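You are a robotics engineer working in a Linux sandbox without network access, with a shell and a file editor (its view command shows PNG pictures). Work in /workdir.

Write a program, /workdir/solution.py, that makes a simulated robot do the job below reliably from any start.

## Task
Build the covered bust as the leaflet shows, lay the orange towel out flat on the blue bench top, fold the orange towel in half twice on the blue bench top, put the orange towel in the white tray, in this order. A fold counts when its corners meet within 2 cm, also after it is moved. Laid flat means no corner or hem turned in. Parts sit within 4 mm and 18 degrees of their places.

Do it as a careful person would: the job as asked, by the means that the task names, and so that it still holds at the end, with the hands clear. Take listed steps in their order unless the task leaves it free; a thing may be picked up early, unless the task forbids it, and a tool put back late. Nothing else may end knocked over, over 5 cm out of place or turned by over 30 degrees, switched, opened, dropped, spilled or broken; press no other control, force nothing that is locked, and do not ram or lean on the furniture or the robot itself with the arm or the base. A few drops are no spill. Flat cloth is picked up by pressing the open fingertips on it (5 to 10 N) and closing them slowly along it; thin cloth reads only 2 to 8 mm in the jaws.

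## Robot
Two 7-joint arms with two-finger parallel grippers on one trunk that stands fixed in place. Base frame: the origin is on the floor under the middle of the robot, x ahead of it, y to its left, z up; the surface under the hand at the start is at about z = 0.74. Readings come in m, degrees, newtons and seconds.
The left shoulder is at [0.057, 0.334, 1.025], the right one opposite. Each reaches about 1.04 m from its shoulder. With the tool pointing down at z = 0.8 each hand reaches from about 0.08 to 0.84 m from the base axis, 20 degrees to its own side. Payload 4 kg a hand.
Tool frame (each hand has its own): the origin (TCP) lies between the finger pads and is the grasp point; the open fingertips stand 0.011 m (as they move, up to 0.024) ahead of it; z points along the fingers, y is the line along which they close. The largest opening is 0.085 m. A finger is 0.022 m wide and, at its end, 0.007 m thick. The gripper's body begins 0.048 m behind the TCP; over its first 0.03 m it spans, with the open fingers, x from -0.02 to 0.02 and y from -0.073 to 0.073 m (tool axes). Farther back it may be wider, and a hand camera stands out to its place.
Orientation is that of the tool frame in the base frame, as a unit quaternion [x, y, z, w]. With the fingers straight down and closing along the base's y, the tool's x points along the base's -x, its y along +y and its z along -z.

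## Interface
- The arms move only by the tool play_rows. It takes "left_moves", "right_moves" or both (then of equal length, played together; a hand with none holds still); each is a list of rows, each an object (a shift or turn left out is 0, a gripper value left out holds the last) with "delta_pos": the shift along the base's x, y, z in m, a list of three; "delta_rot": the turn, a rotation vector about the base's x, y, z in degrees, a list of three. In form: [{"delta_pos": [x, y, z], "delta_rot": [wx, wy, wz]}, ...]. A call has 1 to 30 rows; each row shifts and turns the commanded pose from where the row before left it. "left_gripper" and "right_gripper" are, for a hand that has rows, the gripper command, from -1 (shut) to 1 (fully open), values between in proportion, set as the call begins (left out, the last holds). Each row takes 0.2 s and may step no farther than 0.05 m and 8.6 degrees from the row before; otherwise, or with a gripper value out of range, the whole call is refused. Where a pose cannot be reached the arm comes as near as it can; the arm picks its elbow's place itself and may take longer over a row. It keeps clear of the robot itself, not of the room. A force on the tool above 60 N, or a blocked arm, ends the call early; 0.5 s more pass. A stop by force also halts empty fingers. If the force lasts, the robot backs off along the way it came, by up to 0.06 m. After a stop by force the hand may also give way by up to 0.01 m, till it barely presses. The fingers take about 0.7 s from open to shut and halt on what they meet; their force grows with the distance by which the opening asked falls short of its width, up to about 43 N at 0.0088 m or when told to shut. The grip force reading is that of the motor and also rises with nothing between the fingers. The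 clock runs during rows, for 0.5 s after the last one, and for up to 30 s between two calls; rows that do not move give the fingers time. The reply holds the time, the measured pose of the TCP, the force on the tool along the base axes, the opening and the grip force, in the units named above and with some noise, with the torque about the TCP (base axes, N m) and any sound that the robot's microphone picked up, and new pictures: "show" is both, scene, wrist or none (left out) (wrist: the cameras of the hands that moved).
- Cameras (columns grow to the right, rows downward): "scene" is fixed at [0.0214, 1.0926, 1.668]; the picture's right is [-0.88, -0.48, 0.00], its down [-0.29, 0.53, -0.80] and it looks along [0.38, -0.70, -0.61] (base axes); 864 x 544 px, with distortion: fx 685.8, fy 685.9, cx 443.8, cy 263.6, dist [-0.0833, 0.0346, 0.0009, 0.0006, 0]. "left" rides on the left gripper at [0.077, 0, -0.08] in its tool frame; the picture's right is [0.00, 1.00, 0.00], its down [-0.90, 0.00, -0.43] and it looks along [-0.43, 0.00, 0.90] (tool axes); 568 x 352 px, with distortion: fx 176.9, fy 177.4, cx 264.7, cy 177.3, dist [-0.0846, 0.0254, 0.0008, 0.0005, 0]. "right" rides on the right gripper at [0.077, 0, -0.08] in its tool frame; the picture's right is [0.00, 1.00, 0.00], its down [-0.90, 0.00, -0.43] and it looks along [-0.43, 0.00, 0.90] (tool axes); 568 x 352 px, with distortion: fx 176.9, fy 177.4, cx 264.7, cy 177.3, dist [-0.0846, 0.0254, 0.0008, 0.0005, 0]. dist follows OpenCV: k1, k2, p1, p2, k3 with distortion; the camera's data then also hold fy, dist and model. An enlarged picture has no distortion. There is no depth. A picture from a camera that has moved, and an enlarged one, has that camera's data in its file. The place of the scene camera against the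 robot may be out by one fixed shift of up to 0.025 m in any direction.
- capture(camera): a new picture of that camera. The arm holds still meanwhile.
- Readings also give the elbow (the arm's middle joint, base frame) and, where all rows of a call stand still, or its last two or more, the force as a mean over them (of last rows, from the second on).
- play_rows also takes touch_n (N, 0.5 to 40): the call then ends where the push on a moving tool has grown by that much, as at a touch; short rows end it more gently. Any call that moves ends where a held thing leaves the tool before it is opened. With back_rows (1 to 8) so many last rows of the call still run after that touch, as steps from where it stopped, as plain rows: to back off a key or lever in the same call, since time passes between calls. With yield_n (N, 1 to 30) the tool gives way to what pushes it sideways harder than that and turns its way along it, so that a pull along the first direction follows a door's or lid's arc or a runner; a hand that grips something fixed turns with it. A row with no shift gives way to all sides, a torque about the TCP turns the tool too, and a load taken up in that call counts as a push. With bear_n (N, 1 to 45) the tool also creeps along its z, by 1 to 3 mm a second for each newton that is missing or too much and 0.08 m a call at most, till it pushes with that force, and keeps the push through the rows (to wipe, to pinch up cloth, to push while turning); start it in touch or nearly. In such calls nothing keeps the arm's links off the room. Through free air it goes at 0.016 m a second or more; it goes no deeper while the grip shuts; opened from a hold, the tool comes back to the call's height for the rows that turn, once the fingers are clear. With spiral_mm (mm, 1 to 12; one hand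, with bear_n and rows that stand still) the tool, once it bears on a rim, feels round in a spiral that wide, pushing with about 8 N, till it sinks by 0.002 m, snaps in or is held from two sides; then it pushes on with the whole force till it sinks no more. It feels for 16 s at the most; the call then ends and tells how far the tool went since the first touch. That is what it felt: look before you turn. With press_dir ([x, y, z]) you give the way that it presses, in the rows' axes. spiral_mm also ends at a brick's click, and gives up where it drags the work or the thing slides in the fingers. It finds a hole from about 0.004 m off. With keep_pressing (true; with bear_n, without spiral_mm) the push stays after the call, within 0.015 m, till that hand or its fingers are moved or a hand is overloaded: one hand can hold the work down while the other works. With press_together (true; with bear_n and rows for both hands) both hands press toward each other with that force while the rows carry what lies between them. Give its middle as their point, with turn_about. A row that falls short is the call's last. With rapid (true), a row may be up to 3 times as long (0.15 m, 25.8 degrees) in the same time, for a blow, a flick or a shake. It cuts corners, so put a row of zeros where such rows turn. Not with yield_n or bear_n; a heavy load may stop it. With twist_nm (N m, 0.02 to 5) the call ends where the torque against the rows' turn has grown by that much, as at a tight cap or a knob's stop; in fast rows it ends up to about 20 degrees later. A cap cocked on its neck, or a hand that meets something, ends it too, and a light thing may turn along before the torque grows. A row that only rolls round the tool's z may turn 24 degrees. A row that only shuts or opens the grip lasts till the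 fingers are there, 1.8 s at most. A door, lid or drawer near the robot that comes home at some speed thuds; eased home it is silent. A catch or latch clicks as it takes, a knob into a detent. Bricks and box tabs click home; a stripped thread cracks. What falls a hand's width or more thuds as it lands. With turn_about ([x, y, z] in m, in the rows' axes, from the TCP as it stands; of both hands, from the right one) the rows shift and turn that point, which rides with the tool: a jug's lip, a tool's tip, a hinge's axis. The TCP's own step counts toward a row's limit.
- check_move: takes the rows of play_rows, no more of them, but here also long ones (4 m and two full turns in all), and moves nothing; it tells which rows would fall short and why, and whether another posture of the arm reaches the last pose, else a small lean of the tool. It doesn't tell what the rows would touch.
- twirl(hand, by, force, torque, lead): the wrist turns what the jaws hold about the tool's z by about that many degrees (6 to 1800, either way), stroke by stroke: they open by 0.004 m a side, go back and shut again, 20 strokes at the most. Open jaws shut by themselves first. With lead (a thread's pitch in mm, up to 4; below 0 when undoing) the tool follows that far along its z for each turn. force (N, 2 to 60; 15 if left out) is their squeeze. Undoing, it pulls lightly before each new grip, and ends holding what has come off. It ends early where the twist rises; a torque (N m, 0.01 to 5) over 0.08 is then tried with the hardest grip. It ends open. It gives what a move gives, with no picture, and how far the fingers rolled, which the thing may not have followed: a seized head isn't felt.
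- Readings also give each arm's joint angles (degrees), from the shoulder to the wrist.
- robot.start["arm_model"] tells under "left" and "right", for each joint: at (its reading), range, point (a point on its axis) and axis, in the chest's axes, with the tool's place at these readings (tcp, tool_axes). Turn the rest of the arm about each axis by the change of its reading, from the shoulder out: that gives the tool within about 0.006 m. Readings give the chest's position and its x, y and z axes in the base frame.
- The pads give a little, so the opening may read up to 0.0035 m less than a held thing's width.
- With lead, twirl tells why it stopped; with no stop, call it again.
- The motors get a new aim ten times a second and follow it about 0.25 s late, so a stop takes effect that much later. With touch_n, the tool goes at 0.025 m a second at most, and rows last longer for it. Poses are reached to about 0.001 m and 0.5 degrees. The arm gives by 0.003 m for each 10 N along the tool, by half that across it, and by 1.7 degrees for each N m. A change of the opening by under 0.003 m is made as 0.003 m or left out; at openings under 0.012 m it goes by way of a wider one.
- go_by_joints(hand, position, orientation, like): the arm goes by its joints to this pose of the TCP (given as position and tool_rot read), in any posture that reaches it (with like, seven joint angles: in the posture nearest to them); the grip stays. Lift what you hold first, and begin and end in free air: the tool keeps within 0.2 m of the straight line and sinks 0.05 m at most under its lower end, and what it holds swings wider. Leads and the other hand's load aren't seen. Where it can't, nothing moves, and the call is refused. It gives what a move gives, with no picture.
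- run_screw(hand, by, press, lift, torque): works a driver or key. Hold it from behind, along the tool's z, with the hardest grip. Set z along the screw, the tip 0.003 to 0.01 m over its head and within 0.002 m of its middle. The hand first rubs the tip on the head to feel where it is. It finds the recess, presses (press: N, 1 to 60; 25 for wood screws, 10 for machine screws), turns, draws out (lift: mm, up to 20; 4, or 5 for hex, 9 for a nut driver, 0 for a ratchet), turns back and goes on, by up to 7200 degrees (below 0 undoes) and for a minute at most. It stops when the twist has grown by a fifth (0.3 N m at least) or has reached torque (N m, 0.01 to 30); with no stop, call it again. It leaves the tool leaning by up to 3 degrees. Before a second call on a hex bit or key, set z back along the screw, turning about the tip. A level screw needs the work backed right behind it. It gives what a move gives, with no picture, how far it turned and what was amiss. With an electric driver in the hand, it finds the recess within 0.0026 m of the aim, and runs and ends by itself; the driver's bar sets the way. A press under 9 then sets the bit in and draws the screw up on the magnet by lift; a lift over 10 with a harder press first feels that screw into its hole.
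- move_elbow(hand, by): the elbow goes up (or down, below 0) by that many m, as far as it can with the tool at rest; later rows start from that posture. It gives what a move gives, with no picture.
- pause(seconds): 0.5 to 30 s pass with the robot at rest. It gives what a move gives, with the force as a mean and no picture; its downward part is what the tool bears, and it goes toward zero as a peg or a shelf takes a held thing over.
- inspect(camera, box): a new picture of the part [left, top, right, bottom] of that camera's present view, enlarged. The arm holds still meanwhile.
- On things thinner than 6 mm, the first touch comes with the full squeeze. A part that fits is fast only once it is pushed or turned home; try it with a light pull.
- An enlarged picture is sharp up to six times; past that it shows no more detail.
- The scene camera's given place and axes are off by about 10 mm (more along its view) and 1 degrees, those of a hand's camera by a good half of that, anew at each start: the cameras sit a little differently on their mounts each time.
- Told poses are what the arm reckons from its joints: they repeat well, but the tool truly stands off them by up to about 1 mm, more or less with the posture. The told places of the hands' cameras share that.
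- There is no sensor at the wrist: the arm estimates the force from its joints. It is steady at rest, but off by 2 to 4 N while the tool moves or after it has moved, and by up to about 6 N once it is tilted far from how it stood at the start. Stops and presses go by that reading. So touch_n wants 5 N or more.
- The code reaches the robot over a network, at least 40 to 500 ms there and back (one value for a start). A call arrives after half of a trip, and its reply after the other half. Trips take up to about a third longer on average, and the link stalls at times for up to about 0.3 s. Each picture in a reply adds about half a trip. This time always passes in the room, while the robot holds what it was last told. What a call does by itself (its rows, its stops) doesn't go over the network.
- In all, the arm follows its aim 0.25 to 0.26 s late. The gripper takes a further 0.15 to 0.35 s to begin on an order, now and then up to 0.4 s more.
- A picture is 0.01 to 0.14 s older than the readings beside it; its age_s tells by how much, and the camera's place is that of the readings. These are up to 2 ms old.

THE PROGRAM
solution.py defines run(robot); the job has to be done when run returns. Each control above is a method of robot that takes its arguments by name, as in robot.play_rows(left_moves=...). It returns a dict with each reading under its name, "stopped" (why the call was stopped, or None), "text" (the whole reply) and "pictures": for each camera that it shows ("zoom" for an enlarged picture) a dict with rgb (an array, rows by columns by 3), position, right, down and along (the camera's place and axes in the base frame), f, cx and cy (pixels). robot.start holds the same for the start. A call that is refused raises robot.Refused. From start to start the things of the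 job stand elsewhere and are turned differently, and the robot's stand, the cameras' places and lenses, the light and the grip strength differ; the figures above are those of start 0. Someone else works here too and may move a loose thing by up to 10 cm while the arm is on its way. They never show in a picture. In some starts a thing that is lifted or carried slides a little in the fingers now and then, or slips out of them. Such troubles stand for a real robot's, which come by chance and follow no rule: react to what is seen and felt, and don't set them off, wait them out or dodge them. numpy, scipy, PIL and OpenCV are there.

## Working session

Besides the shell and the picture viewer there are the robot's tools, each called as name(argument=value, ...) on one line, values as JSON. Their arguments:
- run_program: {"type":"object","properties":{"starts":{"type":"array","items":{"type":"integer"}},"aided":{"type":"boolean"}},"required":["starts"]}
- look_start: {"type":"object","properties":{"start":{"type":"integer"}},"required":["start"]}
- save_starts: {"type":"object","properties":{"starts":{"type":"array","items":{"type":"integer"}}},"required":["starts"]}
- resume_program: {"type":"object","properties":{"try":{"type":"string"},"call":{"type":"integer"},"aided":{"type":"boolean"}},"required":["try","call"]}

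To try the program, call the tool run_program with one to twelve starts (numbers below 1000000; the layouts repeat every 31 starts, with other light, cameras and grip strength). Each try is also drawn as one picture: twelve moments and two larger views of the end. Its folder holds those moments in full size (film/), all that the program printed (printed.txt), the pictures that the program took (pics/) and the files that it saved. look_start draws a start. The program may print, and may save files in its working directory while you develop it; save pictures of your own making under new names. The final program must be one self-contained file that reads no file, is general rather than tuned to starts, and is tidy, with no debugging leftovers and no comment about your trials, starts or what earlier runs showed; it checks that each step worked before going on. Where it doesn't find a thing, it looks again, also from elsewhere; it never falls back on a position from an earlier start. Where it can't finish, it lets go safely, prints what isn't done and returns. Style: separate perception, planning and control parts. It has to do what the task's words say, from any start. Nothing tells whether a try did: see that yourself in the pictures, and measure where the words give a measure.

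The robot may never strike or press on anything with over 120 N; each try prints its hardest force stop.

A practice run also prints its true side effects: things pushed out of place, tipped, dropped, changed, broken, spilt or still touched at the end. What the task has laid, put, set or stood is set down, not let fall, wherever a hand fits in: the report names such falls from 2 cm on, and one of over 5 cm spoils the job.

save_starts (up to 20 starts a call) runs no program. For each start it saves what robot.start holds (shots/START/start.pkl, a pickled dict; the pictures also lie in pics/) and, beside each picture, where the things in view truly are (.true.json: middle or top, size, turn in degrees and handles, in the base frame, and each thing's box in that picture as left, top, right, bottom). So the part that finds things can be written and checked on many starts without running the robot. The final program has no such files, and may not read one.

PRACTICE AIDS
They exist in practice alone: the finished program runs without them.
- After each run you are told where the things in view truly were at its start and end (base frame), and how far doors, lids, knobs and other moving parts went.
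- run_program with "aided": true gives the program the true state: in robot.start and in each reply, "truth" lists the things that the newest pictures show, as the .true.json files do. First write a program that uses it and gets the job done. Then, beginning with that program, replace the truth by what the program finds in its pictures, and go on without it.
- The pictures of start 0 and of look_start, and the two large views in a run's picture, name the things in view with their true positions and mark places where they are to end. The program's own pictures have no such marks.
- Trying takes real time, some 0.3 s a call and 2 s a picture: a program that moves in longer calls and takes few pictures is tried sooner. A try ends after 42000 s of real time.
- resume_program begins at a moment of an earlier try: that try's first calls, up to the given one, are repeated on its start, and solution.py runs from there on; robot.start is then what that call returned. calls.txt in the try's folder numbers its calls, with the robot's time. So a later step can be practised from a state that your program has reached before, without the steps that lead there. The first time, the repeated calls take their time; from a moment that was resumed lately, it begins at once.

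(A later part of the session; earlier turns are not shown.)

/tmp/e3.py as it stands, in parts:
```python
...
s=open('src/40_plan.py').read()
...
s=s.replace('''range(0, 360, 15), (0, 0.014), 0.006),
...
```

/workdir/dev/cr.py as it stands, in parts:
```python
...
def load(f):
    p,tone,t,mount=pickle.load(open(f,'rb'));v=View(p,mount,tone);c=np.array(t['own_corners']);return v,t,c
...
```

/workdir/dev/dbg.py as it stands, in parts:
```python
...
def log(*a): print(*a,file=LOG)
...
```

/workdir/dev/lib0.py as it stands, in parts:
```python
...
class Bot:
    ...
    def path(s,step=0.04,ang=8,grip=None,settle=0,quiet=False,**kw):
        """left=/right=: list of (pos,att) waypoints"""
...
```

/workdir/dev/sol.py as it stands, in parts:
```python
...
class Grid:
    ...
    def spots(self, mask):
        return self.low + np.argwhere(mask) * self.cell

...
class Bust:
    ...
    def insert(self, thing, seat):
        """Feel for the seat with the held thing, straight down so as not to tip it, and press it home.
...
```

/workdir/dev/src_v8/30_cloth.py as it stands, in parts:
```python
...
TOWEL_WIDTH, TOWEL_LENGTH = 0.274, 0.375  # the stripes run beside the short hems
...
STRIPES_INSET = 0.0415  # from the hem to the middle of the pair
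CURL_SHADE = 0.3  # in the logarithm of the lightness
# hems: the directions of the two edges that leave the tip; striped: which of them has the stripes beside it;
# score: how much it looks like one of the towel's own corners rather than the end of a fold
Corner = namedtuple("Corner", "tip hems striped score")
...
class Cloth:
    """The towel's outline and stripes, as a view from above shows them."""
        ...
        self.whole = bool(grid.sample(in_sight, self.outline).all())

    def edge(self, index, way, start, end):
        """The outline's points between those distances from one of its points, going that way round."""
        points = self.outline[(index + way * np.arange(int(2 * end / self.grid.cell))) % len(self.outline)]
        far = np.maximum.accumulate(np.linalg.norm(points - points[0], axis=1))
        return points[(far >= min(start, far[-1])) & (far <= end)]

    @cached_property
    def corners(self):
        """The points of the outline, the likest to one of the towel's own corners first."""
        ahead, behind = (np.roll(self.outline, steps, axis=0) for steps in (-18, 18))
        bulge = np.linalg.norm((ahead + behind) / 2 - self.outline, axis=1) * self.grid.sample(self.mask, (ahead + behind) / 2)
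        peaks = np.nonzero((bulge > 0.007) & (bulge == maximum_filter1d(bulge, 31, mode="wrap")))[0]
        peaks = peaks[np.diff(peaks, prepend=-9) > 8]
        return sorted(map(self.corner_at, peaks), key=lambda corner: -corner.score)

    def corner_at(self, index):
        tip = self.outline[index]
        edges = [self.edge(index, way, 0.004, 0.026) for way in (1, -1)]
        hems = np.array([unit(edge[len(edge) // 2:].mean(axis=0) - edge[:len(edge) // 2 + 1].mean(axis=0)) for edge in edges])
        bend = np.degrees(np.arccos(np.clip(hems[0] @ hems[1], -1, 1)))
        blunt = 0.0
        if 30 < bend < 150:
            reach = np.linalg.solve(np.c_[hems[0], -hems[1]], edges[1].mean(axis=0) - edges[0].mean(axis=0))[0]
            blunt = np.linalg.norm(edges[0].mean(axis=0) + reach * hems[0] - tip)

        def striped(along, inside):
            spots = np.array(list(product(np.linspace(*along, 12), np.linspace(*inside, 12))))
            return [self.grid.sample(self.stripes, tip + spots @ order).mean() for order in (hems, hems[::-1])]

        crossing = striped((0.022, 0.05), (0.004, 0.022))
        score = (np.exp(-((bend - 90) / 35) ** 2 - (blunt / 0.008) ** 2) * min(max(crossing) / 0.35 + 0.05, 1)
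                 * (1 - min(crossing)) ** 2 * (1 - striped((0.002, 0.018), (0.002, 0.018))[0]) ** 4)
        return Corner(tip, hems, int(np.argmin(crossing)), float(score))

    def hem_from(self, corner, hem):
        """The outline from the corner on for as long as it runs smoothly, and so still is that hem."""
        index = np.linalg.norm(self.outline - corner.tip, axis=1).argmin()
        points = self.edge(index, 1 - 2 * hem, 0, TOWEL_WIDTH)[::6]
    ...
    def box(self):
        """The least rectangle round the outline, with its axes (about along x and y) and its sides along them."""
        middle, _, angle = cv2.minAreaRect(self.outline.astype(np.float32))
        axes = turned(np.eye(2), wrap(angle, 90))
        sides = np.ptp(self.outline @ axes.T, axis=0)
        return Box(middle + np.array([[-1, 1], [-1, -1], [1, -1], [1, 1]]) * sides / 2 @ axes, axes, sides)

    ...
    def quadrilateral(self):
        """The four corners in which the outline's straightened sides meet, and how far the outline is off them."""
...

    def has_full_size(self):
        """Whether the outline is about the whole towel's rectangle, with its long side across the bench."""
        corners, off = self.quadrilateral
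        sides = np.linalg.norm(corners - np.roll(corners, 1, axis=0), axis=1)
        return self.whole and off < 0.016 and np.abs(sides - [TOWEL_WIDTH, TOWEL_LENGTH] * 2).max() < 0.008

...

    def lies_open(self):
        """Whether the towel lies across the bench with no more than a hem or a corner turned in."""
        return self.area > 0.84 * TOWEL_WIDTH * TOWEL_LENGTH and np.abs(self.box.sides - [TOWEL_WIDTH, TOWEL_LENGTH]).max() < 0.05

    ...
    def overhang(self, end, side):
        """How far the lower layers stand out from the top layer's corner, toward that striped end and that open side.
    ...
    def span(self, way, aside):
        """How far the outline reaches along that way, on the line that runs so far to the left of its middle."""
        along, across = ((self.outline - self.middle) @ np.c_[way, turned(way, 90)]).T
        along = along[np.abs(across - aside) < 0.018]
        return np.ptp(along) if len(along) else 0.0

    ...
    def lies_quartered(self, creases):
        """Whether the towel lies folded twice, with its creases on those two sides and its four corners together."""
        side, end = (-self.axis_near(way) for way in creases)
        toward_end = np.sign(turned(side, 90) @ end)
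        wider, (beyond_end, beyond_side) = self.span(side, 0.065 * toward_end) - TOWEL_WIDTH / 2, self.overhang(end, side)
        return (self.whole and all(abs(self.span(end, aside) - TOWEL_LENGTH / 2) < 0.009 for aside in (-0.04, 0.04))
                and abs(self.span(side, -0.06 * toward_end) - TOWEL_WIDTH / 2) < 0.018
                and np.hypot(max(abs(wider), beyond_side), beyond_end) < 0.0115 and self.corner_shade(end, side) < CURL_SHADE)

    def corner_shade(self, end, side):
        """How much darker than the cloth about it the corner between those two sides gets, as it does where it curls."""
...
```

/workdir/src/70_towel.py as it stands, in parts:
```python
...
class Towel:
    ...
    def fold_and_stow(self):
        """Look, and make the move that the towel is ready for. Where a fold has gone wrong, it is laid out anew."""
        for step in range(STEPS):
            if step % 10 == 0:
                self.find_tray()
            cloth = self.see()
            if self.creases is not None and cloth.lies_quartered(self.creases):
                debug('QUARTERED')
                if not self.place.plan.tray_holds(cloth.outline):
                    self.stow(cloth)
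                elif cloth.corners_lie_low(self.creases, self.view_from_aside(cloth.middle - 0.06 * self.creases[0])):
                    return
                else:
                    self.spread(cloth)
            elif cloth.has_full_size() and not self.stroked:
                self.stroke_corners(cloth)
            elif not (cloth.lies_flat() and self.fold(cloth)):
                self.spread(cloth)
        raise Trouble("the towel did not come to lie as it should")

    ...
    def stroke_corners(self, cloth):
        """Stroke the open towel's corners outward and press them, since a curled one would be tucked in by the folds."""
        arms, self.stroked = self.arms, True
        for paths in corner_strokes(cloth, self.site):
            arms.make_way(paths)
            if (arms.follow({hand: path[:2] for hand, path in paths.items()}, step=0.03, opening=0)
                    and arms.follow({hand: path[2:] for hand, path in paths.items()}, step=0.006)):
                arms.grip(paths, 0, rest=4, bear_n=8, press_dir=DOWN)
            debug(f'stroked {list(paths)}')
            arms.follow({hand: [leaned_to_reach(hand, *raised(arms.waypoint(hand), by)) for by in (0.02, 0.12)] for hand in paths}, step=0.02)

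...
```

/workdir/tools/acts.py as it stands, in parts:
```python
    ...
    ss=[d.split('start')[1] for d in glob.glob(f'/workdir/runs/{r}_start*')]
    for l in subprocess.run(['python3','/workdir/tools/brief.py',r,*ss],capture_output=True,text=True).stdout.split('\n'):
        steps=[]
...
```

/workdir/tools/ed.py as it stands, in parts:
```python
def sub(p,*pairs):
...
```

```bash
cd /workdir && cat > /tmp/e.py <<'E'
import sys;sys.path.insert(0,'/workdir/tools')
from ed import sub
sub('src/30_cloth.py',
('''CURL_SHADE = 0.3  # in the logarithm of the lightness
''','''CURL_SHADE = 0.3  # in the logarithm of the lightness
CORNER_GAP = 0.008  # by which the outline may round off a corner that is not turned in
'''),
(('    def has_full_size(self):','    def lies_open(self):'),
'''    @cached_property
    def corner_flaws(self):
        """For each corner of the open towel: how far the outline falls short of it, and its shade."""
        (ahead, left), gaps = self.box.axes, cKDTree(self.outline).query(self.quadrilateral[0])[0]
        return gaps, np.array([self.corner_shade(x * ahead, y * left) for x, y in ((-1, 1), (-1, -1), (1, -1), (1, 1))])

    def lies_spread(self):
        """Whether the outline is the whole towel's rectangle, with its long side across the bench and no corner under it.

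        A corner may still curl up: it then falls short too, but it is shaded.
        """
        corners, off = self.quadrilateral
        sides = np.linalg.norm(corners - np.roll(corners, 1, axis=0), axis=1)
        return (self.whole and off < 0.016 and np.abs(sides - [TOWEL_WIDTH, TOWEL_LENGTH] * 2).max() < 0.008
                and all(gap < CORNER_GAP or shade > CURL_SHADE for gap, shade in zip(*self.corner_flaws)))

    def lies_flat(self):
        """Whether its hems also run straight into the corners, and the one by which it is to be turned does not curl."""
        if not self.lies_spread():
            return False
        gaps, shades = self.corner_flaws
        return self.quadrilateral[1] < 0.01 and gaps.max() < CORNER_GAP and shades[0] < CURL_SHADE

'''),
('''        wider, (beyond_end, beyond_side) = self.span(side, 0.065 * toward_end) - TOWEL_WIDTH / 2, self.overhang(end, side)
        return (self.whole and all(''','''        wider, (beyond_end, beyond_side) = self.span(side, 0.065 * toward_end) - TOWEL_WIDTH / 2, self.overhang(end, side)
        flapped_back = np.sum(self.grid.spots(self.stripes) @ end < (self.outline @ end).max() - 2 * STRIPES_INSET) > 150
        return (self.whole and not flapped_back and all('''))
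sub('src/70_towel.py',('cloth.has_full_size() and not self.stroked','cloth.lies_spread() and not self.stroked'),('rest=4, bear_n=8, press_dir','rest=4, bear_n=6, press_dir'))
E
python3 /tmp/e.py; ./mk.sh d1; cat > /tmp/t.py <<'E'
import sys;sys.path.insert(0,'/workdir/dev')
from cr import *
R=pickle.load(open('/workdir/dev/pq.pkl','rb'))
for r in R:
    v,t,c=load(r['f']);s=Cloth(v,np.array(t['centre']),0.007+0.004*(t['centre'][1]<-0.25));ok=s.lies_quartered(r['cr'])
    if ok!=r['ok']: print(r['n'],ok,round(1000*r['true']),end='; ')
print()
import re
for d in sorted(glob.glob('/workdir/runs/137_start*')):
    L=[l for l in open(d+'/log.txt') if 'VIEW' in l or 'stroked' in l or 'FOLD 1' in l];o=[]
    for i,l in enumerate(L[:-1]):
        if 'VIEW' in l and 'VIEW' not in L[i+1]:
            n=int(re.search(r'VIEW(\d+)',l)[1]);v,t,c=load(f'{d}/top{n:02d}.pkl');s=Cloth(v,np.array(t['centre']),0.002)
            if 'stroked' in L[i+1] and not s.lies_spread(): o.append(f'noK{n}')
            if 'FOLD 1' in L[i+1] and not s.lies_flat(): o.append(f'noF{n}{np.round(1000*s.corner_flaws[0])}')
    print(d[-3:],*o)
E
python3 /tmp/t.py
```

```text
137:103:26 False 187; 137:103:27 False 189; 137:103:28 False 192; 137:103:29 False 193; 137:103:30 False 194; 137:103:32 False 196; 137:103:33 False 197; 137:103:34 False 197; 137:103:35 False 198; 137:103:36 False 196; 
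100 noK21 noK23 noK25 noK27 noK35 noK37 noK39 noK43 noF44[4. 1. 1. 9.]
101
102 noK57 noF58[ 3.  6. 10.  2.]
103 noK23 noF24[5. 4. 0. 9.] noK45 noK53 noK55 noK57 noK59
104
105
106 noK57 noF58[ 4.  3.  3. 10.]
107
108
109
t98
t99
```

```bash
cd /workdir && for s in 98 99 100 101 102 103 104 105 106 107 108 109; do sed -n '/BUST DONE/,$p' runs/137_start$s/log.txt | grep "NEAR\|MOVED\|SHORT\|STOP" | grep -v "held thing left" | sed "s/^/$s /" | cut -c1-230; done; grep -B3 -A4 "hover short" runs/137_start106/log.txt | cut -c1-200; python3 - <<'E'
import glob,re
for d in sorted(glob.glob(f'/workdir/runs/137_start*')):
    n=0;o=[]
    for l in open(d+'/log.txt'):
        if ' probe ' in l: n+=1;last=re.search(r'probe \[(.*?)\]',l)[1]
        if 'released' in l: o.append(f"{l.split('released ')[1].split()[0]}:{n}"+(f"({' '.join(last.split())})" if n>2 else ''));n=0
        if 'LOST' in l or 'righting set' in l or ' gone' in l: o.append(l.split()[2])
    print(d[18:],*o)
E
```

```text
106   SHORT left hand out of reach, approached as far as the arm can: row 2 (row 2: joint 4 at its end (1 is at the shoulder); short by 0.006 m and 0.0 degrees)
106   STOP 1836.7 stopped in row 18 (left hand): the arm was blocked (arm near the other arm)
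#947 t1828 VIEW43 [[404, 256, 1], [395, 232, 16], [683, 93, 1], [683, 89, 1]] open 0.35 top 54 PAIRS 30 area 0.35 whole True misfit 34 sides [353.4  89.1 301.2 141.6]
#947 t1828 pairs [(0.32, [685, 125, 525, 174], 0), (0.24, [685, 125, 420, 163], 0)] | w 85.1 F [-0.1, 0.9, 0.3] j7 -40
  STOP 1836.7 stopped in row 18 (left hand): the arm was blocked (arm near the other arm)
#957 t1837 hover short | w 37.6 F [-0.4, 1.4, 0.3] j7 -17
#962 t1859 tray [ 560. -320.    0.] [0.56, -0.32, 0.755] | w 85.1 F [0.2, 1.3, 0.8] j7 90
#964 t1863 VIEW44 [[404, 256, 1], [395, 232, 16], [683, 93, 1], [683, 89, 1]] open 0.35 top 54 PAIRS 30 area 0.34 whole True misfit 37 sides [359.   93.3 291.7 139.4]
#964 t1863 pairs [(0.21, [694, 166, 565, 207], 0)] | w 85.1 F [-0.6, -0.2, 1.7] j7 -26
#976 t1879 pinched [('left', array([135.3,   5.7,  -5.6]), 2.3), ('right', array([-3.8, 16. , -1.1]), 3.3)] | w 2.3 F [-0.1, -0.3, 5.8] j7 10
start100 plinth:1 neck:2 head:1 cover:1
start101 gone plinth:5(-1.9 -1.1) neck:1 head:3(-0. -2.2) cover:1
start102 plinth:5(-1.9 -1.1) neck:1 head:1 cover:1
start103 LOST righting plinth:1 neck:1 head:1 cover:1
start104 plinth:1 neck:1 head:1 cover:1
start105 plinth:1 neck:1 head:1 cover:1
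start106 plinth:1 neck:1 head:1 cover:1
start107 plinth:1 neck:1 head:1 cover:1
start108 plinth:1 neck:3(-0. -2.2) head:1 cover:1
start109 plinth:1 neck:1 head:1 cover:1
start98 plinth:1 neck:5(-1.9 -1.1) head:2 cover:1
start99 plinth:3(-0. 2.2) neck:1 head:1 cover:1
```

```bash
cd /workdir && for s in 103 101; do sed -n '/released plinth/,/BUST DONE/p' runs/137_start$s/log.txt | grep -v "STOP\|seated\|nose\|gripped\|carried" | sed 's/| w/w/; s/j7.*//' | cut -c1-130; echo; done; grep -h "released \(neck\|head\)" runs/137_start*/log.txt | awk '{for(i=1;i<=NF;i++) if($i=="yaw") printf "%s:%s ",$4,$(i+1)}'
```

```text
#229 t292 released plinth true-est [1.5 0.7] z 0 yaw 0.1 tilt 0 w 65.9 F [-1.1, 2.1, -0.8] 
#231 t294 sight stand true-est [0.1 1.3] z 0 yaw 90.0 tilt 0 w 84.7 F [0.4, 1.3, 0.2] 
#231 t294 peg [0.2 0.6] w 84.7 F [0.4, 1.3, 0.2] 
#233 t297 sight neck true-est [0.9 0.4] z 0 yaw -2.0 tilt 0 w 85.1 F [0.2, 2.0, 1.1] 
#233 t297 grasp [0. 0. 0.] gap 0.033 w 85.1 F [0.2, 2.0, 1.1] 
#235 t302 bare neck 0.00 w 58.0 F [1.2, -1.0, 0.9] 
#240 t313 bare stand 0.00 w 37.2 F [0.2, 2.0, -1.6] 
#243 t321 probe [0. 0.] [-0.1 -0.5  0.4] w 37.2 F [-1.9, 1.0, 1.8] 
#244 t323 pressed [ 0.4 -0.6  0.3] w 37.2 F [-6.5, 1.5, 15.5] 
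#245 t325 pressed [ 0.8 -0.5  0.2] w 37.2 F [-6.7, 1.6, 22.0] 
#247 t329 released neck true-est [0.7 0.3] z 0 yaw -1.9 tilt 0 w 58.3 F [-0.6, 1.0, 0.4] 
#249 t332 sight stand true-est [0.3 1.5] z 0 yaw 90.0 tilt 0 w 85.1 F [-2.0, 0.5, 1.1] 
#249 t332 peg [ 0.7 -0.3] w 85.1 F [-2.0, 0.5, 1.1] 
#251 t335 sight head true-est [ 0.5 -0.6] z 0 yaw 0.0 tilt 0 w 85.1 F [-1.9, 0.5, -0.8] 
#251 t335 grasp [180.   0.   0.] gap 0.041 w 85.1 F [-1.9, 0.5, -0.8] 
#253 t338 bare head 0.00 w 60.4 F [-1.7, 0.4, 0.4] 
#259 t354 bare stand 0.00 w 40.1 F [-0.7, 0.1, -0.6] 
#262 t363 probe [0. 0.] [0.9 0.7 3.4] w 39.5 F [-1.7, 1.0, 1.1] 
#263 t364 pressed [1.9 2.2 2.5] w 39.5 F [-3.7, 3.0, 14.0] 
#264 t366 pressed [1.9 2.  2.3] w 39.5 F [-4.7, 3.3, 20.5] 
#266 t370 released head true-est [ 0.9 -1.3] z -0 yaw -4.9 tilt 0 w 60.8 F [0.4, -0.7, -1.0] 
#268 t372 sight stand true-est [0.3 0.6] z 0 yaw 90.0 tilt 0 w 85.1 F [-2.0, -0.7, 1.4] 
#268 t372 peg None w 85.1 F [-2.0, -0.7, 1.4] 
#270 t375 sight cover true-est [0.2 1.8] z 0 yaw 0.0 tilt 0 w 85.1 F [-1.8, 2.4, -0.8] 
#270 t375 grasp [270.   0.   0.] gap 0.136 w 85.1 F [-1.8, 2.4, -0.8] 
#272 t378 bare cover 0.00 w 60.4 F [-2.2, 0.9, -0.6] 
#277 t389 bare stand 0.02 w 27.6 F [-2.8, 0.3, -2.2] 
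#280 t400 probe [0. 0.] [0.2 0.1 0.1] w 27.6 F [1.1, 1.5, 1.5] 
#282 t404 released cover true-est [0.3 1.6] z 0 yaw 0.0 tilt 0 w 60.8 F [-0.9, 0.4, 0.8] 
#284 t406 cover check cover None w 85.1 F [-1.2, 0.8, 0.9] 
#284 t406 bare cover 0.00 w 85.1 F [-1.2, 0.8, 0.9] 
#284 BUST DONE

#101 t141 released plinth true-est [-0.1 -1.7] z 0 yaw 0.0 tilt 0 w 66.0 F [0.7, -0.2, -2.4] 
#103 t144 sight stand true-est [-1.3 -0.3] z 0 yaw 90.0 tilt 0 w 84.8 F [0.2, -0.1, 0.8] 
#103 t144 peg [ 0.2 -0.2] w 84.8 F [0.2, -0.1, 0.8] 
#105 t147 sight neck true-est [-1.2 -0.9] z 0 yaw -2.0 tilt 0 w 84.8 F [1.1, 0.7, 0.1] 
#105 t147 grasp [0. 0. 0.] gap 0.018 w 84.8 F [1.1, 0.7, 0.1] 
#107 t150 bare neck 0.00 w 58.0 F [0.5, 0.5, 0.2] 
#112 t160 bare stand 0.00 w 37.2 F [0.5, 0.7, -0.2] 
#115 t167 probe [0. 0.] [-0.3 -0.7  0.9] w 37.2 F [-1.6, 0.9, 4.6] 
#116 t169 pressed [-0.1 -0.7  0.8] w 37.2 F [-5.6, 1.4, 14.2] 
#117 t171 pressed [-0.  -0.7  0.8] w 37.2 F [-9.1, 1.9, 22.4] 
#119 t175 released neck true-est [-0.7 -2.5] z 0 yaw -2.0 tilt 0 w 58.0 F [0.9, 1.6, -1.4] 
#121 t178 sight stand true-est [-1.4  0.1] z 0 yaw 90.0 tilt 0 w 85.2 F [-0.1, 0.6, 0.5] 
#121 t178 peg [ 0.8 -1.8] w 85.2 F [-0.1, 0.6, 0.5] 
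#123 t181 sight head true-est [-0.9 -1.9] z 0 yaw -0.1 tilt 0 w 85.2 F [1.3, 1.1, 0.0] 
#123 t181 grasp [180.   0.   0.] gap 0.043 w 85.2 F [1.3, 1.1, 0.0] 
#125 t184 bare head 0.00 w 60.1 F [1.3, 0.5, 0.8] 
#131 t200 bare stand 0.00 w 40.4 F [-0.8, 0.4, -0.8] 
#134 t206 probe [0. 0.] [-0.2 -1.  14.2] w 40.0 F [-0.2, 0.6, 2.1] 
#137 t211 probe [0.  2.2] [ 0.4  2.  16.6] w 40.0 F [0.0, 0.8, 1.1] 
#140 t218 probe [-0.  -2.2] [-0.4 -2.   0.8] w 40.0 F [-0.8, 1.3, 3.0] 
#141 t220 pressed [-0.1 -1.8  0.5] w 40.0 F [-4.0, 1.7, 14.5] 
#142 t222 pressed [ 0.1 -1.8  0.3] w 40.0 F [-6.5, 2.0, 21.1] 
#144 t226 released head true-est [-0.5 -1.1] z -0 yaw -1.0 tilt 0 w 60.1 F [0.6, 0.8, -1.1] 
#146 t228 sight stand true-est [-1.3 -0.9] z 0 yaw 90.0 tilt 0 w 84.8 F [0.4, 0.8, -0.4] 
#146 t228 peg None w 84.8 F [0.4, 0.8, -0.4] 
#148 t231 sight cover true-est [-1.2 -0.1] z 0 yaw 0.0 tilt 0 w 85.2 F [-1.1, 1.1, -1.1] 
#148 t231 grasp [30.  10.4  6. ] gap 0.136 w 85.2 F [-1.1, 1.1, -1.1] 
#151 t240 bare cover 0.00 w 60.1 F [-0.3, -0.1, -0.9] 
#156 t250 bare stand 0.06 w 27.6 F [0.0, 0.7, -1.4] 
#159 t262 probe [0. 0.] [-0.1 -0.3  0. ] w 27.6 F [0.1, 0.2, -0.8] 
#161 t265 released cover true-est [-1.3 -2.9] z 0 yaw 0.0 tilt 0 w 60.5 F [1.3, 1.0, -0.8] 
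#163 t268 cover check cover None w 85.2 F [0.0, -0.2, 0.3] 
#163 t268 bare cover 0.00 w 85.2 F [0.0, -0.2, 0.3] 
#163 BUST DONE

neck:-0.5 head:0.5 neck:-2.0 head:-1.0 neck:0.1 head:1.1 neck:-1.9 head:-4.9 neck:-1.1 head:-1.1 neck:-1.7 head:1.3 neck:-0.9 head:0.1 neck:-1.4 head:-0.4 neck:0.3 head:0.3 neck:-1.9 head:-0.9 neck:-2.2 head:0.8 neck:-1.1 head:0.9 
```

```bash
cd /workdir && python3 - <<'E'
import pickle,numpy as np
I=lambda x:np.round(1000*np.array(x)).astype(int)
R=pickle.load(open('/workdir/dev/pq.pkl','rb'))
for tag in('F2','ST'):
    print(tag,*[f"{100*r['shade']:.0f}:{I(r['true'])}/{I(r['xy'])}" for r in sorted(R,key=lambda r:r['shade']) if r['tag']==tag and r['stray']<150 and max(map(abs,r['len']))<0.009 and abs(r['w'][1])<0.018 and np.hypot(max(abs(r['w'][0]),r['oh'][1]),r['oh'][0])<0.0115])
# follow each packet from F2 to the tray
o=[]
for r in R:
    if r['tag']=='F2': o.append([r['n']])
    if o and r['stray']<150: o[-1].append(f"{r['tag'][1]}{I(r['true'])}{'' if r['ok'] else 'x'}({100*r['shade']:.0f})")
for x in o:
    if any(y[0]=='T' for y in x[1:]): print(*x)
E
grep -c "" runs/131_start*/calls.txt | tr '\n' ' '; for d in runs/131_start*; do tail -1 $d/calls.txt | awk '{printf "%s ",$2}'; done
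```

```text
F2 2:9/9 2:5/4 4:7/7 5:13/12 5:10/8 6:14/13 7:5/4 7:8/6 8:6/6 10:13/11 10:16/12 11:10/7 11:9/8 12:13/6 12:24/24 12:11/9 12:12/11 12:9/9 14:10/10 15:20/16 15:19/12 15:7/7 16:11/11 16:14/13 16:12/9 17:14/12 17:18/12 18:11/6 19:12/12 19:14/13 20:16/9 21:26/25 21:22/20 22:11/9 22:14/12 22:10/8 22:17/17 23:46/46 23:13/13 25:19/9 25:18/17 35:25/20
ST 3:11/11 3:11/10 3:14/11 4:11/11 4:15/9 5:9/9 5:6/5 5:9/6 6:13/10 6:6/4 6:15/13 7:16/8 8:10/8 9:11/10 10:16/15 10:15/11 11:12/12 15:13/13 18:10/6 20:13/9 31:15/12 33:34/32 37:26/21
114:38:7 27(15) L7(25) L7(22) T16(10)
114:62:8 29(12) L8(22) L6(20) T18x(8)
114:62:26 216(20) L16x(53) L9x(40) T10(8)
114:63:6 25(2) L5(9) L5(8) T11(4)
114:64:6 214(6) L16(19) L14(14) T15x(10)
114:65:8 211(12) L12(29) L11(19) T21x(7)
114:67:6 25(7) L4(13) L5(12) T11(3)
114:70:9 26(8) L7(14) L6(14) T11(3)
114:71:16 210(14) L10(28) L10(19) T15(6)
117:74:7 224(12) L23(19) L21(14) T17x(5)
117:74:20 214(22) L15x(39) L13x(37) T18x(7)
117:74:46 220(15) L19x(31) L18(23) T21x(13)
117:75:6 212(16) L12x(43) L11x(42) T13(6)
117:76:22 225x(35) L25x(40) L25x(33) T26x(37)
117:77:6 213(10) L13(22) L13(16) T15(4)
117:78:6 27(4) L8(30) L8(20) T11(9)
117:79:25 219(25) L19x(31) L19x(34) T23x(17)
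117:80:8 246(23) L45x(52) L46x(47) T34x(33)
117:80:17 213(23) L12x(34) L12x(31) T6(6)
117:81:31 219(15) L20(19) L20(14) T13(20)
117:83:9 213(12) L12x(31) L12(19) T10(18)
117:85:21 214(16) L13x(34) L14(29) T12(11)
137:101:7 210(11) L10(19) L9(16) T9(5)
137:103:12 217(22) L16(21) L17(15) T25x(15)
137:103:26 T42x(27)
137:104:23 218(17) L18(23) L18(23) T15x(31)
137:105:28 216(10) L15(18) L14(14) T16(7)
137:106:38 210(22) L9(22) L10(25) T22x(21)
137:107:25 210(5) L9(18) L9(14) T6(5)
137:108:28 212(12) L13(16) L13(13) T15(10)
137:109:7 29(2) L9(9) L7(5) T9(5)
137:98:26 213(5) L13(11) L11(7) T14(3)
137:99:15 29(11) L8(19) L8(18) T13(15)
runs/131_start86/calls.txt:355 runs/131_start87/calls.txt:1806 runs/131_start88/calls.txt:562 runs/131_start89/calls.txt:397 runs/131_start90/calls.txt:300 runs/131_start91/calls.txt:309 runs/131_start92/calls.txt:456 runs/131_start93/calls.txt:944 runs/131_start94/calls.txt:1926 runs/131_start95/calls.txt:437 runs/131_start96/calls.txt:1307 runs/131_start97/calls.txt:356 756.2 3815.5 1189.5 824.4 616.9 696.4 895.1 2193.9 3996.5 784.9 2589.8 643.4 
```

```bash
cd /workdir; wc -l src/* solution.py; grep -n "lies_quartered\|lies_flat\|lies_spread\|STEPS\|flapped_back\|CORNER_GAP" -r src
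```

```text
    71 src/00_head.py
   147 src/10_camera.py
   226 src/20_things.py
   118 src/25_bench.py
   234 src/30_cloth.py
   284 src/40_plan.py
   385 src/45_cloth_plan.py
   183 src/50_control.py
    80 src/55_work.py
   264 src/60_bust.py
   357 src/70_towel.py
    26 src/80_run.py
  2465 solution.py
  4840 total
src/30_cloth.py:9:CORNER_GAP = 0.008  # by which the outline may round off a corner that is not turned in
src/30_cloth.py:132:    def lies_spread(self):
src/30_cloth.py:140:                and all(gap < CORNER_GAP or shade > CURL_SHADE for gap, shade in zip(*self.corner_flaws)))
src/30_cloth.py:142:    def lies_flat(self):
src/30_cloth.py:144:        if not self.lies_spread():
src/30_cloth.py:147:        return self.quadrilateral[1] < 0.01 and gaps.max() < CORNER_GAP and shades[0] < CURL_SHADE
src/30_cloth.py:185:    def lies_quartered(self, creases):
src/30_cloth.py:190:        flapped_back = np.sum(self.grid.spots(self.stripes) @ end < (self.outline @ end).max() - 2 * STRIPES_INSET) > 150
src/30_cloth.py:191:        return (self.whole and not flapped_back and all(abs(self.span(end, aside) - TOWEL_LENGTH / 2) < 0.009 for aside in (-0.04, 0.04))
src/70_towel.py:5:STEPS = 200
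src/70_towel.py:23:        for step in range(STEPS):
src/70_towel.py:27:            if self.creases is not None and cloth.lies_quartered(self.creases):
src/70_towel.py:35:            elif cloth.lies_spread() and not self.stroked:
src/70_towel.py:37:            elif not (cloth.lies_flat() and self.fold(cloth)):
```

```bash
cd /workdir; cat src/30_cloth.py; sed -n 1,110p src/70_towel.py
```

```text
# ======================================================================================
# Perception: the towel
# ======================================================================================

TOWEL_WIDTH, TOWEL_LENGTH = 0.274, 0.375  # the stripes run beside the short hems
STRIPES = np.repeat(np.float32([0, 1, 0, 1, 0]), [12, 18, 13, 18, 12])  # their lightness, each half millimetre across
STRIPES_INSET = 0.0415  # from the hem to the middle of the pair
CURL_SHADE = 0.3  # in the logarithm of the lightness
CORNER_GAP = 0.008  # by which the outline may round off a corner that is not turned in
# hems: the directions of the two edges that leave the tip; striped: which of them has the stripes beside it;
# score: how much it looks like one of the towel's own corners rather than the end of a fold
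Corner = namedtuple("Corner", "tip hems striped score")
Box = namedtuple("Box", "corners axes sides")  # corners: near left, near right, far right, far left


class Cloth:
    """The towel's outline and stripes, as a view from above shows them."""

    def __init__(self, view, near, height=0.002):
        self.view, self.height = view, height
        self.grid = grid = Grid(near[:2] - 0.35, near[:2] + 0.35, 0.001)
        orange, stripes = (grid.draw(view, view.shows(material, 1), height) for material in ("cloth", "stripe"))
        body = cv2.morphologyEx(orange, cv2.MORPH_OPEN, grid.disc(0.008))
        orange &= cv2.dilate(cv2.morphologyEx(body, cv2.MORPH_CLOSE, grid.disc(0.045)), grid.disc(0.01))
        banded = orange | stripes & cv2.morphologyEx(orange, cv2.MORPH_CLOSE, grid.disc(0.09))
        patches = contours_of(cv2.medianBlur(cv2.morphologyEx(banded, cv2.MORPH_CLOSE, disc(5)), 3))
        patch = max(patches, key=cv2.contourArea, default=np.zeros((1, 1, 2), np.int32))
        self.mask = cv2.fillPoly(np.zeros_like(orange), [patch], 1)
        self.stripes = self.mask & stripes
        self.outline = grid.outline(patch)
        self.area = self.mask.sum() * grid.cell ** 2
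        self.middle = grid.spots(self.mask).mean(axis=0)
        in_sight = cv2.erode(grid.draw(view, np.ones(view.rgb.shape[:2], np.uint8), height), disc(9), borderValue=0)
        self.whole = bool(grid.sample(in_sight, self.outline).all())

    def edge(self, index, way, start, end):
        """The outline's points between those distances from one of its points, going that way round."""
        points = self.outline[(index + way * np.arange(int(2 * end / self.grid.cell))) % len(self.outline)]
        far = np.maximum.accumulate(np.linalg.norm(points - points[0], axis=1))
        return points[(far >= min(start, far[-1])) & (far <= end)]

    @cached_property
    def corners(self):
        """The points of the outline, the likest to one of the towel's own corners first."""
        ahead, behind = (np.roll(self.outline, steps, axis=0) for steps in (-18, 18))
        bulge = np.linalg.norm((ahead + behind) / 2 - self.outline, axis=1) * self.grid.sample(self.mask, (ahead + behind) / 2)
        peaks = np.nonzero((bulge > 0.007) & (bulge == maximum_filter1d(bulge, 31, mode="wrap")))[0]
        peaks = peaks[np.diff(peaks, prepend=-9) > 8]
        return sorted(map(self.corner_at, peaks), key=lambda corner: -corner.score)

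    def corner_at(self, index):
        tip = self.outline[index]
        edges = [self.edge(index, way, 0.004, 0.026) for way in (1, -1)]
        hems = np.array([unit(edge[len(edge) // 2:].mean(axis=0) - edge[:len(edge) // 2 + 1].mean(axis=0)) for edge in edges])
        bend = np.degrees(np.arccos(np.clip(hems[0] @ hems[1], -1, 1)))
        blunt = 0.0
        if 30 < bend < 150:
            reach = np.linalg.solve(np.c_[hems[0], -hems[1]], edges[1].mean(axis=0) - edges[0].mean(axis=0))[0]
            blunt = np.linalg.norm(edges[0].mean(axis=0) + reach * hems[0] - tip)

        def striped(along, inside):
            spots = np.array(list(product(np.linspace(*along, 12), np.linspace(*inside, 12))))
            return [self.grid.sample(self.stripes, tip + spots @ order).mean() for order in (hems, hems[::-1])]

        crossing = striped((0.022, 0.05), (0.004, 0.022))
        score = (np.exp(-((bend - 90) / 35) ** 2 - (blunt / 0.008) ** 2) * min(max(crossing) / 0.35 + 0.05, 1)
                 * (1 - min(crossing)) ** 2 * (1 - striped((0.002, 0.018), (0.002, 0.018))[0]) ** 4)
        return Corner(tip, hems, int(np.argmin(crossing)), float(score))

    def hem_from(self, corner, hem):
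        """The outline from the corner on for as long as it runs smoothly, and so still is that hem."""
        index = np.linalg.norm(self.outline - corner.tip, axis=1).argmin()
        points = self.edge(index, 1 - 2 * hem, 0, TOWEL_WIDTH)[::6]
        ways = np.array([heading(b - a) for a, b in zip(points, points[3:])]) - heading(corner.hems[hem])
        kinks = (np.abs(wrap(ways[3:] - ways[:-3])) > 28) | (np.abs(wrap(ways[3:])) > 45)
        return points[:np.argmax(np.r_[kinks, True]) + 4]

    @cached_property
    def box(self):
        """The least rectangle round the outline, with its axes (about along x and y) and its sides along them."""
        middle, _, angle = cv2.minAreaRect(self.outline.astype(np.float32))
        axes = turned(np.eye(2), wrap(angle, 90))
        sides = np.ptp(self.outline @ axes.T, axis=0)
        return Box(middle + np.array([[-1, 1], [-1, -1], [1, -1], [1, 1]]) * sides / 2 @ axes, axes, sides)

    def shortfall(self, side):
        """How far the outline stays inside that side of its box (near, right, far, left), along the side."""
        return cKDTree(self.outline).query(np.linspace(*self.box.corners[[side, (side + 1) % 4]], 25))[0]

    @cached_property
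    def tips(self):
        """The points of the outline that are nearest to the corners of its box."""
        return self.outline[cKDTree(self.outline).query(self.box.corners)[1]]

    def nearest_x(self, y):
        """How near to the robot the outline comes at that y."""
        return self.outline[np.abs(self.outline[:, 1] - y) < 0.008, 0].min(initial=1.0)

    def nearest_inside(self, spot, inset):
        """The point nearest to the spot that lies so far inside the outline."""
        spots = self.grid.spots(cv2.distanceTransform(self.mask, cv2.DIST_L2, 5) * self.grid.cell >= inset)
        return spots[np.linalg.norm(spots - spot, axis=1).argmin()]

    @cached_property
    def quadrilateral(self):
        """The four corners in which the outline's straightened sides meet, and how far the outline is off them."""
        corners = self.box.corners
        for _ in range(3):
            gaps = np.array([distance_to_segment(self.outline, a, b) for a, b in zip(corners, np.roll(corners, -1, axis=0))])
            sides = [self.outline[gaps.argmin(axis=0) == side].astype(np.float32) for side in range(4)]
            if min(map(len, sides)) < 20:
                return corners, np.inf
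            lines = [cv2.fitLine(side, cv2.DIST_L1, 0, 1e-4, 1e-4).reshape(2, 2) for side in sides]
            corners = np.array([a[1] + a[0] * np.linalg.lstsq(np.c_[a[0], -b[0]], b[1] - a[1], rcond=None)[0][0]
                                for a, b in zip(lines[-1:] + lines[:-1], lines)])
        return corners, max(gaps.min(axis=0).max(), cKDTree(self.outline).query(corners)[0].max())

    def near_corners(self):
        """The left and right end of the near side as they would lie if level: where its line meets the hems farther in."""
        left, right = self.quadrilateral[0][:2]
        along = unit(left - right)
        ahead, aside = ((self.outline - right) @ np.c_[turned(along, -90), along]).T
        aside = aside[np.abs(ahead - 0.045) < 0.012]
        return right + np.outer([aside.max(), aside.min()], along)

    @cached_property
    def corner_flaws(self):
        """For each corner of the open towel: how far the outline falls short of it, and its shade."""
        (ahead, left), gaps = self.box.axes, cKDTree(self.outline).query(self.quadrilateral[0])[0]
        return gaps, np.array([self.corner_shade(x * ahead, y * left) for x, y in ((-1, 1), (-1, -1), (1, -1), (1, 1))])

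    def lies_spread(self):
        """Whether the outline is the whole towel's rectangle, with its long side across the bench and no corner under it.

        A corner may still curl up: it then falls short too, but it is shaded.
        """
        corners, off = self.quadrilateral
        sides = np.linalg.norm(corners - np.roll(corners, 1, axis=0), axis=1)
        return (self.whole and off < 0.016 and np.abs(sides - [TOWEL_WIDTH, TOWEL_LENGTH] * 2).max() < 0.008
                and all(gap < CORNER_GAP or shade > CURL_SHADE for gap, shade in zip(*self.corner_flaws)))

    def lies_flat(self):
        """Whether its hems also run straight into the corners, and the one by which it is to be turned does not curl."""
        if not self.lies_spread():
            return False
        gaps, shades = self.corner_flaws
        return self.quadrilateral[1] < 0.01 and gaps.max() < CORNER_GAP and shades[0] < CURL_SHADE

    def lies_open(self):
        """Whether the towel lies across the bench with no more than a hem or a corner turned in."""
        return self.area > 0.84 * TOWEL_WIDTH * TOWEL_LENGTH and np.abs(self.box.sides - [TOWEL_WIDTH, TOWEL_LENGTH]).max() < 0.05

    def axis_near(self, way):
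        return max(np.r_[self.box.axes, -self.box.axes], key=lambda axis: axis @ way)

    def overhang(self, end, side):
        """How far the lower layers stand out from the top layer's corner, toward that striped end and that open side.

        The top layer's stripes run to its corner; where they step aside, they are those of a lower layer.
        """
        axes = np.array([self.axis_near(end), self.axis_near(side)])
        outline = (self.outline - self.middle) @ axes.T
        along, across = outline[:, 0].max() + np.arange(-0.1, 0, 0.0005), np.arange(0, 0.1, 0.001)
        green = self.view.sample(self.middle + np.dstack(np.meshgrid(along, across)) @ axes, self.height)[..., 1]
        match = cv2.matchTemplate(green, STRIPES[None], cv2.TM_CCOEFF)
        course, strength = along[match.argmax(axis=1) + len(STRIPES) // 2], match.max(axis=1)
        steps = np.abs(course[4:] - course[:-4]) > 0.0022
        last = np.argmax(np.r_[steps | (strength[2:-2] < 0.5 * strength[0]), True]) + 2
        corner = np.array([course[max(last - 5, 0)] + STRIPES_INSET, across[last]])
        return outline[(outline > corner - 0.07).all(axis=1)].max(axis=0, initial=0) - corner

    def span(self, way, aside):
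        """How far the outline reaches along that way, on the line that runs so far to the left of its middle."""
        along, across = ((self.outline - self.middle) @ np.c_[way, turned(way, 90)]).T
        along = along[np.abs(across - aside) < 0.018]
        return np.ptp(along) if len(along) else 0.0

    def lies_halved(self):
        """Whether the towel lies across the bench, doubled toward the robot, with the upper corners on the lower ones."""
        ahead, left = self.box.axes
        return (self.whole and abs(self.span(left, 0.04) - TOWEL_LENGTH - 0.003) < 0.011
                and all(abs(self.span(ahead, aside) - TOWEL_WIDTH / 2) < 0.01 for aside in (-0.13, 0, 0.06))
                and all(self.overhang(end, -ahead).max() < 0.0115 for end in (left, -left)))

    def lies_quartered(self, creases):
        """Whether the towel lies folded twice, with its creases on those two sides and its four corners together."""
        side, end = (-self.axis_near(way) for way in creases)
        toward_end = np.sign(turned(side, 90) @ end)
        wider, (beyond_end, beyond_side) = self.span(side, 0.065 * toward_end) - TOWEL_WIDTH / 2, self.overhang(end, side)
        flapped_back = np.sum(self.grid.spots(self.stripes) @ end < (self.outline @ end).max() - 2 * STRIPES_INSET) > 150
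        return (self.whole and not flapped_back and all(abs(self.span(end, aside) - TOWEL_LENGTH / 2) < 0.009 for aside in (-0.04, 0.04))
                and abs(self.span(side, -0.06 * toward_end) - TOWEL_WIDTH / 2) < 0.018
                and np.hypot(max(abs(wider), beyond_side), beyond_end) < 0.0115 and self.corner_shade(end, side) < CURL_SHADE)

    def corner_shade(self, end, side):
        """How much darker than the cloth about it the corner between those two sides gets, as it does where it curls."""
        axes = np.array([end, side])
        outline, inward = (self.outline - self.middle) @ axes.T, np.arange(-0.005, 0.06, 0.001)
        corner = outline[(outline > outline.max(axis=0) - 0.07).all(axis=1)].max(axis=0, initial=0)
        spots = self.middle + (corner - np.dstack(np.meshgrid(inward, inward))) @ axes
        red, green, _ = np.log(self.view.sample(spots, self.height) + 3).transpose(2, 0, 1)
        orange = cv2.erode(np.uint8(red - green - self.view.bench_tone[0] > 0.6), disc(5), borderValue=1) > 0
        light = cv2.GaussianBlur(red, (0, 0), 1.0)
        near = light[:38, :38][orange[:38, :38]]
        return np.median(light[orange]) - np.percentile(near, 1) if len(near) else np.inf

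    def corners_lie_low(self, creases, view):
        """Whether a low view over the folded towel's first crease shows its corners neither curled nor raised.

        A raised corner seems farther off from there than from above.
        """
        side, end = (-self.axis_near(way) for way in creases)
        low = Cloth(view, self.middle, self.height)
        near, far = (((outline - view.origin[:2]) @ side)[(outline - self.middle) @ end > 0.04].max(initial=0.1)
                     for outline in (self.outline, low.outline))
        height = (view.origin[2] - BENCH_Z - self.height) * (1 - near / far)
        debug_view(view, low)
        debug(f'corner height {1000 * height:.0f} shade {low.corner_shade(end, side):.2f}')
        return height < 0.008 and low.corner_shade(end, side) < CURL_SHADE

    def still_at(self, view, spot):
        """Whether a later view shows the towel round that spot as this one did."""
        spots = spot + np.array(list(product(np.linspace(-0.035, 0.035, 15), repeat=2)))
        orange, bare = (self.grid.sample(self.grid.draw(view, mask, 0.004), spots)
                        for mask in (view.shows("cloth"), view.shows("bench") & (view.tone[..., 2] > -0.6)))
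        changed = np.where(self.grid.sample(self.mask, spots), bare, orange)
        return changed.mean() < 0.2


def distance_to_segment(points, start, end):
    shares = np.clip((points - start) @ (end - start) / max((end - start) @ (end - start), 1e-12), 0, 1)
    return np.linalg.norm(points - start - shares[:, None] * (end - start), axis=1)


# ======================================================================================
# Job: the towel
# ======================================================================================

STEPS = 200


class Towel:
    """Lays the towel out flat, folds it twice and puts it in the tray."""

    def __init__(self, place):
        self.place, self.arms = place, place.arms
        edge = self.view_from_above(np.array([place.plan.rough_front() + 0.04, 0.05]))
        self.site = find_site(place.plan.front_edge(edge), place.obstacles())
        self.near = np.array([self.site.front + 0.22, self.site.middle])
        self.creases = None  # once the towel is folded twice: the ways from its middle to the first and the second crease
        self.held_side, self.dragged, self.stroked, self.missed, self.misses = None, set(), False, [], 0
        self.lays = []  # for each lay since the last one by a corner: whether it left the towel open
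        debug(f'site {self.site[:2]}')

    def fold_and_stow(self):
        """Look, and make the move that the towel is ready for. Where a fold has gone wrong, it is laid out anew."""
        for step in range(STEPS):
            if step % 10 == 0:
                self.find_tray()
            cloth = self.see()
            if self.creases is not None and cloth.lies_quartered(self.creases):
                debug('QUARTERED')
                if not self.place.plan.tray_holds(cloth.outline):
                    self.stow(cloth)
                elif cloth.corners_lie_low(self.creases, self.view_from_aside(cloth.middle - 0.06 * self.creases[0])):
                    return
                else:
                    self.spread(cloth)
            elif cloth.lies_spread() and not self.stroked:
                self.stroke_corners(cloth)
            elif not (cloth.lies_flat() and self.fold(cloth)):
                self.spread(cloth)
        raise Trouble("the towel did not come to lie as it should")

    def view_from_above(self, spot, distance=0.45, hand=None):
        """A view straight down on the spot. Unless the hand for it is given, the other one goes out of the way."""
        arms, target, paths = self.arms, at_height(spot, 0), {}
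        movers, hand = [hand] if hand else SIDE, hand or ("left" if spot[1] > 0 else "right")
        outward = unit((target - SHOULDER[hand])[:2])
        goals = [viewpoint(target, np.r_[SIDE[hand] * 180, [10, 0] + lean * outward], distance, 10) for lean in range(0, 45, 5)]
        goal = next((goal for goal in goals if reachable(hand, *goal)), goals[-1])
        for mover in movers:
            position, attitude = arms.waypoint(mover)
            paths[mover] = [leaned_to_reach(mover, np.r_[position[:2], max(position[2], 1.0)], attitude),
                            goal if mover == hand else HOME[mover]]
        arms.follow(paths, opening=FULL_OPENING, rest=1)
        return arms.look(hand, target, 0.48 * distance)

    def view_from_aside(self, spot):
        self.arms.go("right", *low_viewpoint(spot), rest=1)
        return self.arms.look("right", at_height(spot, 0), 0.14)

    def see(self):
        """The towel as it lies now."""
        height = 0.002 + 0.005 * (self.creases is not None) + 0.004 * self.place.plan.tray_holds(self.near)
        for distance in (0.45, 0.45, 0.55, 0.45):
            view = self.view_from_above(self.near, distance)
            cloth = Cloth(view, self.near, height)
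            debug_view(view, cloth)
            if cloth.area > 0.006:
                self.near = (cloth.outline.min(axis=0) + cloth.outline.max(axis=0)) / 2
                if cloth.whole:
                    return cloth
            else:
                self.place.survey()
                if self.place.plan.towel.any():
                    self.near = np.median(self.place.plan.grid.spots(self.place.plan.towel), axis=0)
        if cloth.area <= 0.006:
            raise Trouble("the towel was not found")
        return cloth

    def holding(self, hands):
        return all(0.0008 < self.arms.width(hand) < 0.02 for hand in hands)

    def come_down(self, cloth, holds):
        """Bring the open fingers to the cloth. False, with the hands still clear, if it has been moved meanwhile."""
        arms, paths = self.arms, approaches(holds)
        hand, (pinch, _) = next(iter(holds.items()))
        arms.make_way(paths)
        if not arms.follow({hand: path[:2] for hand, path in paths.items()}, opening=pinch.opening, rest=1):
            debug('hover short')
            arms.go_home()
            return False
        if not cloth.still_at(arms.look(hand, at_height(pinch.spot, 0), 0.06), pinch.spot):
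            debug('towel moved')
            return False
        return arms.follow({hand: path[2:] for hand, path in paths.items()}, step=0.014)

    def take(self, cloth, holds, most=0.02):
        """Pinch the towel. False, with the hands clear again, if they caught too little of it, or more than the most."""
        arms, pinches = self.arms, {hand: pinch for hand, (pinch, _) in holds.items()}
        if not self.come_down(cloth, holds):
            self.missed += [pinch.spot for pinch in pinches.values()]
            return False
        arms.pinch(pinches, min(8 + self.misses, 10))
        debug(f'pinched {[(hand, holds[hand][1][1], round(1000 * arms.width(hand), 1)) for hand in holds]}')
        least = 0.00205 if len(holds) == 1 and self.misses < 2 else 0.00175
        failed = [pinch.spot for hand, pinch in pinches.items() if not least < arms.width(hand) < most]
        self.misses = self.misses + 1 if failed else 0
        if failed:
            self.missed += failed
            arms.unpinch(holds, next(iter(pinches.values())).opening)
        return not failed
```

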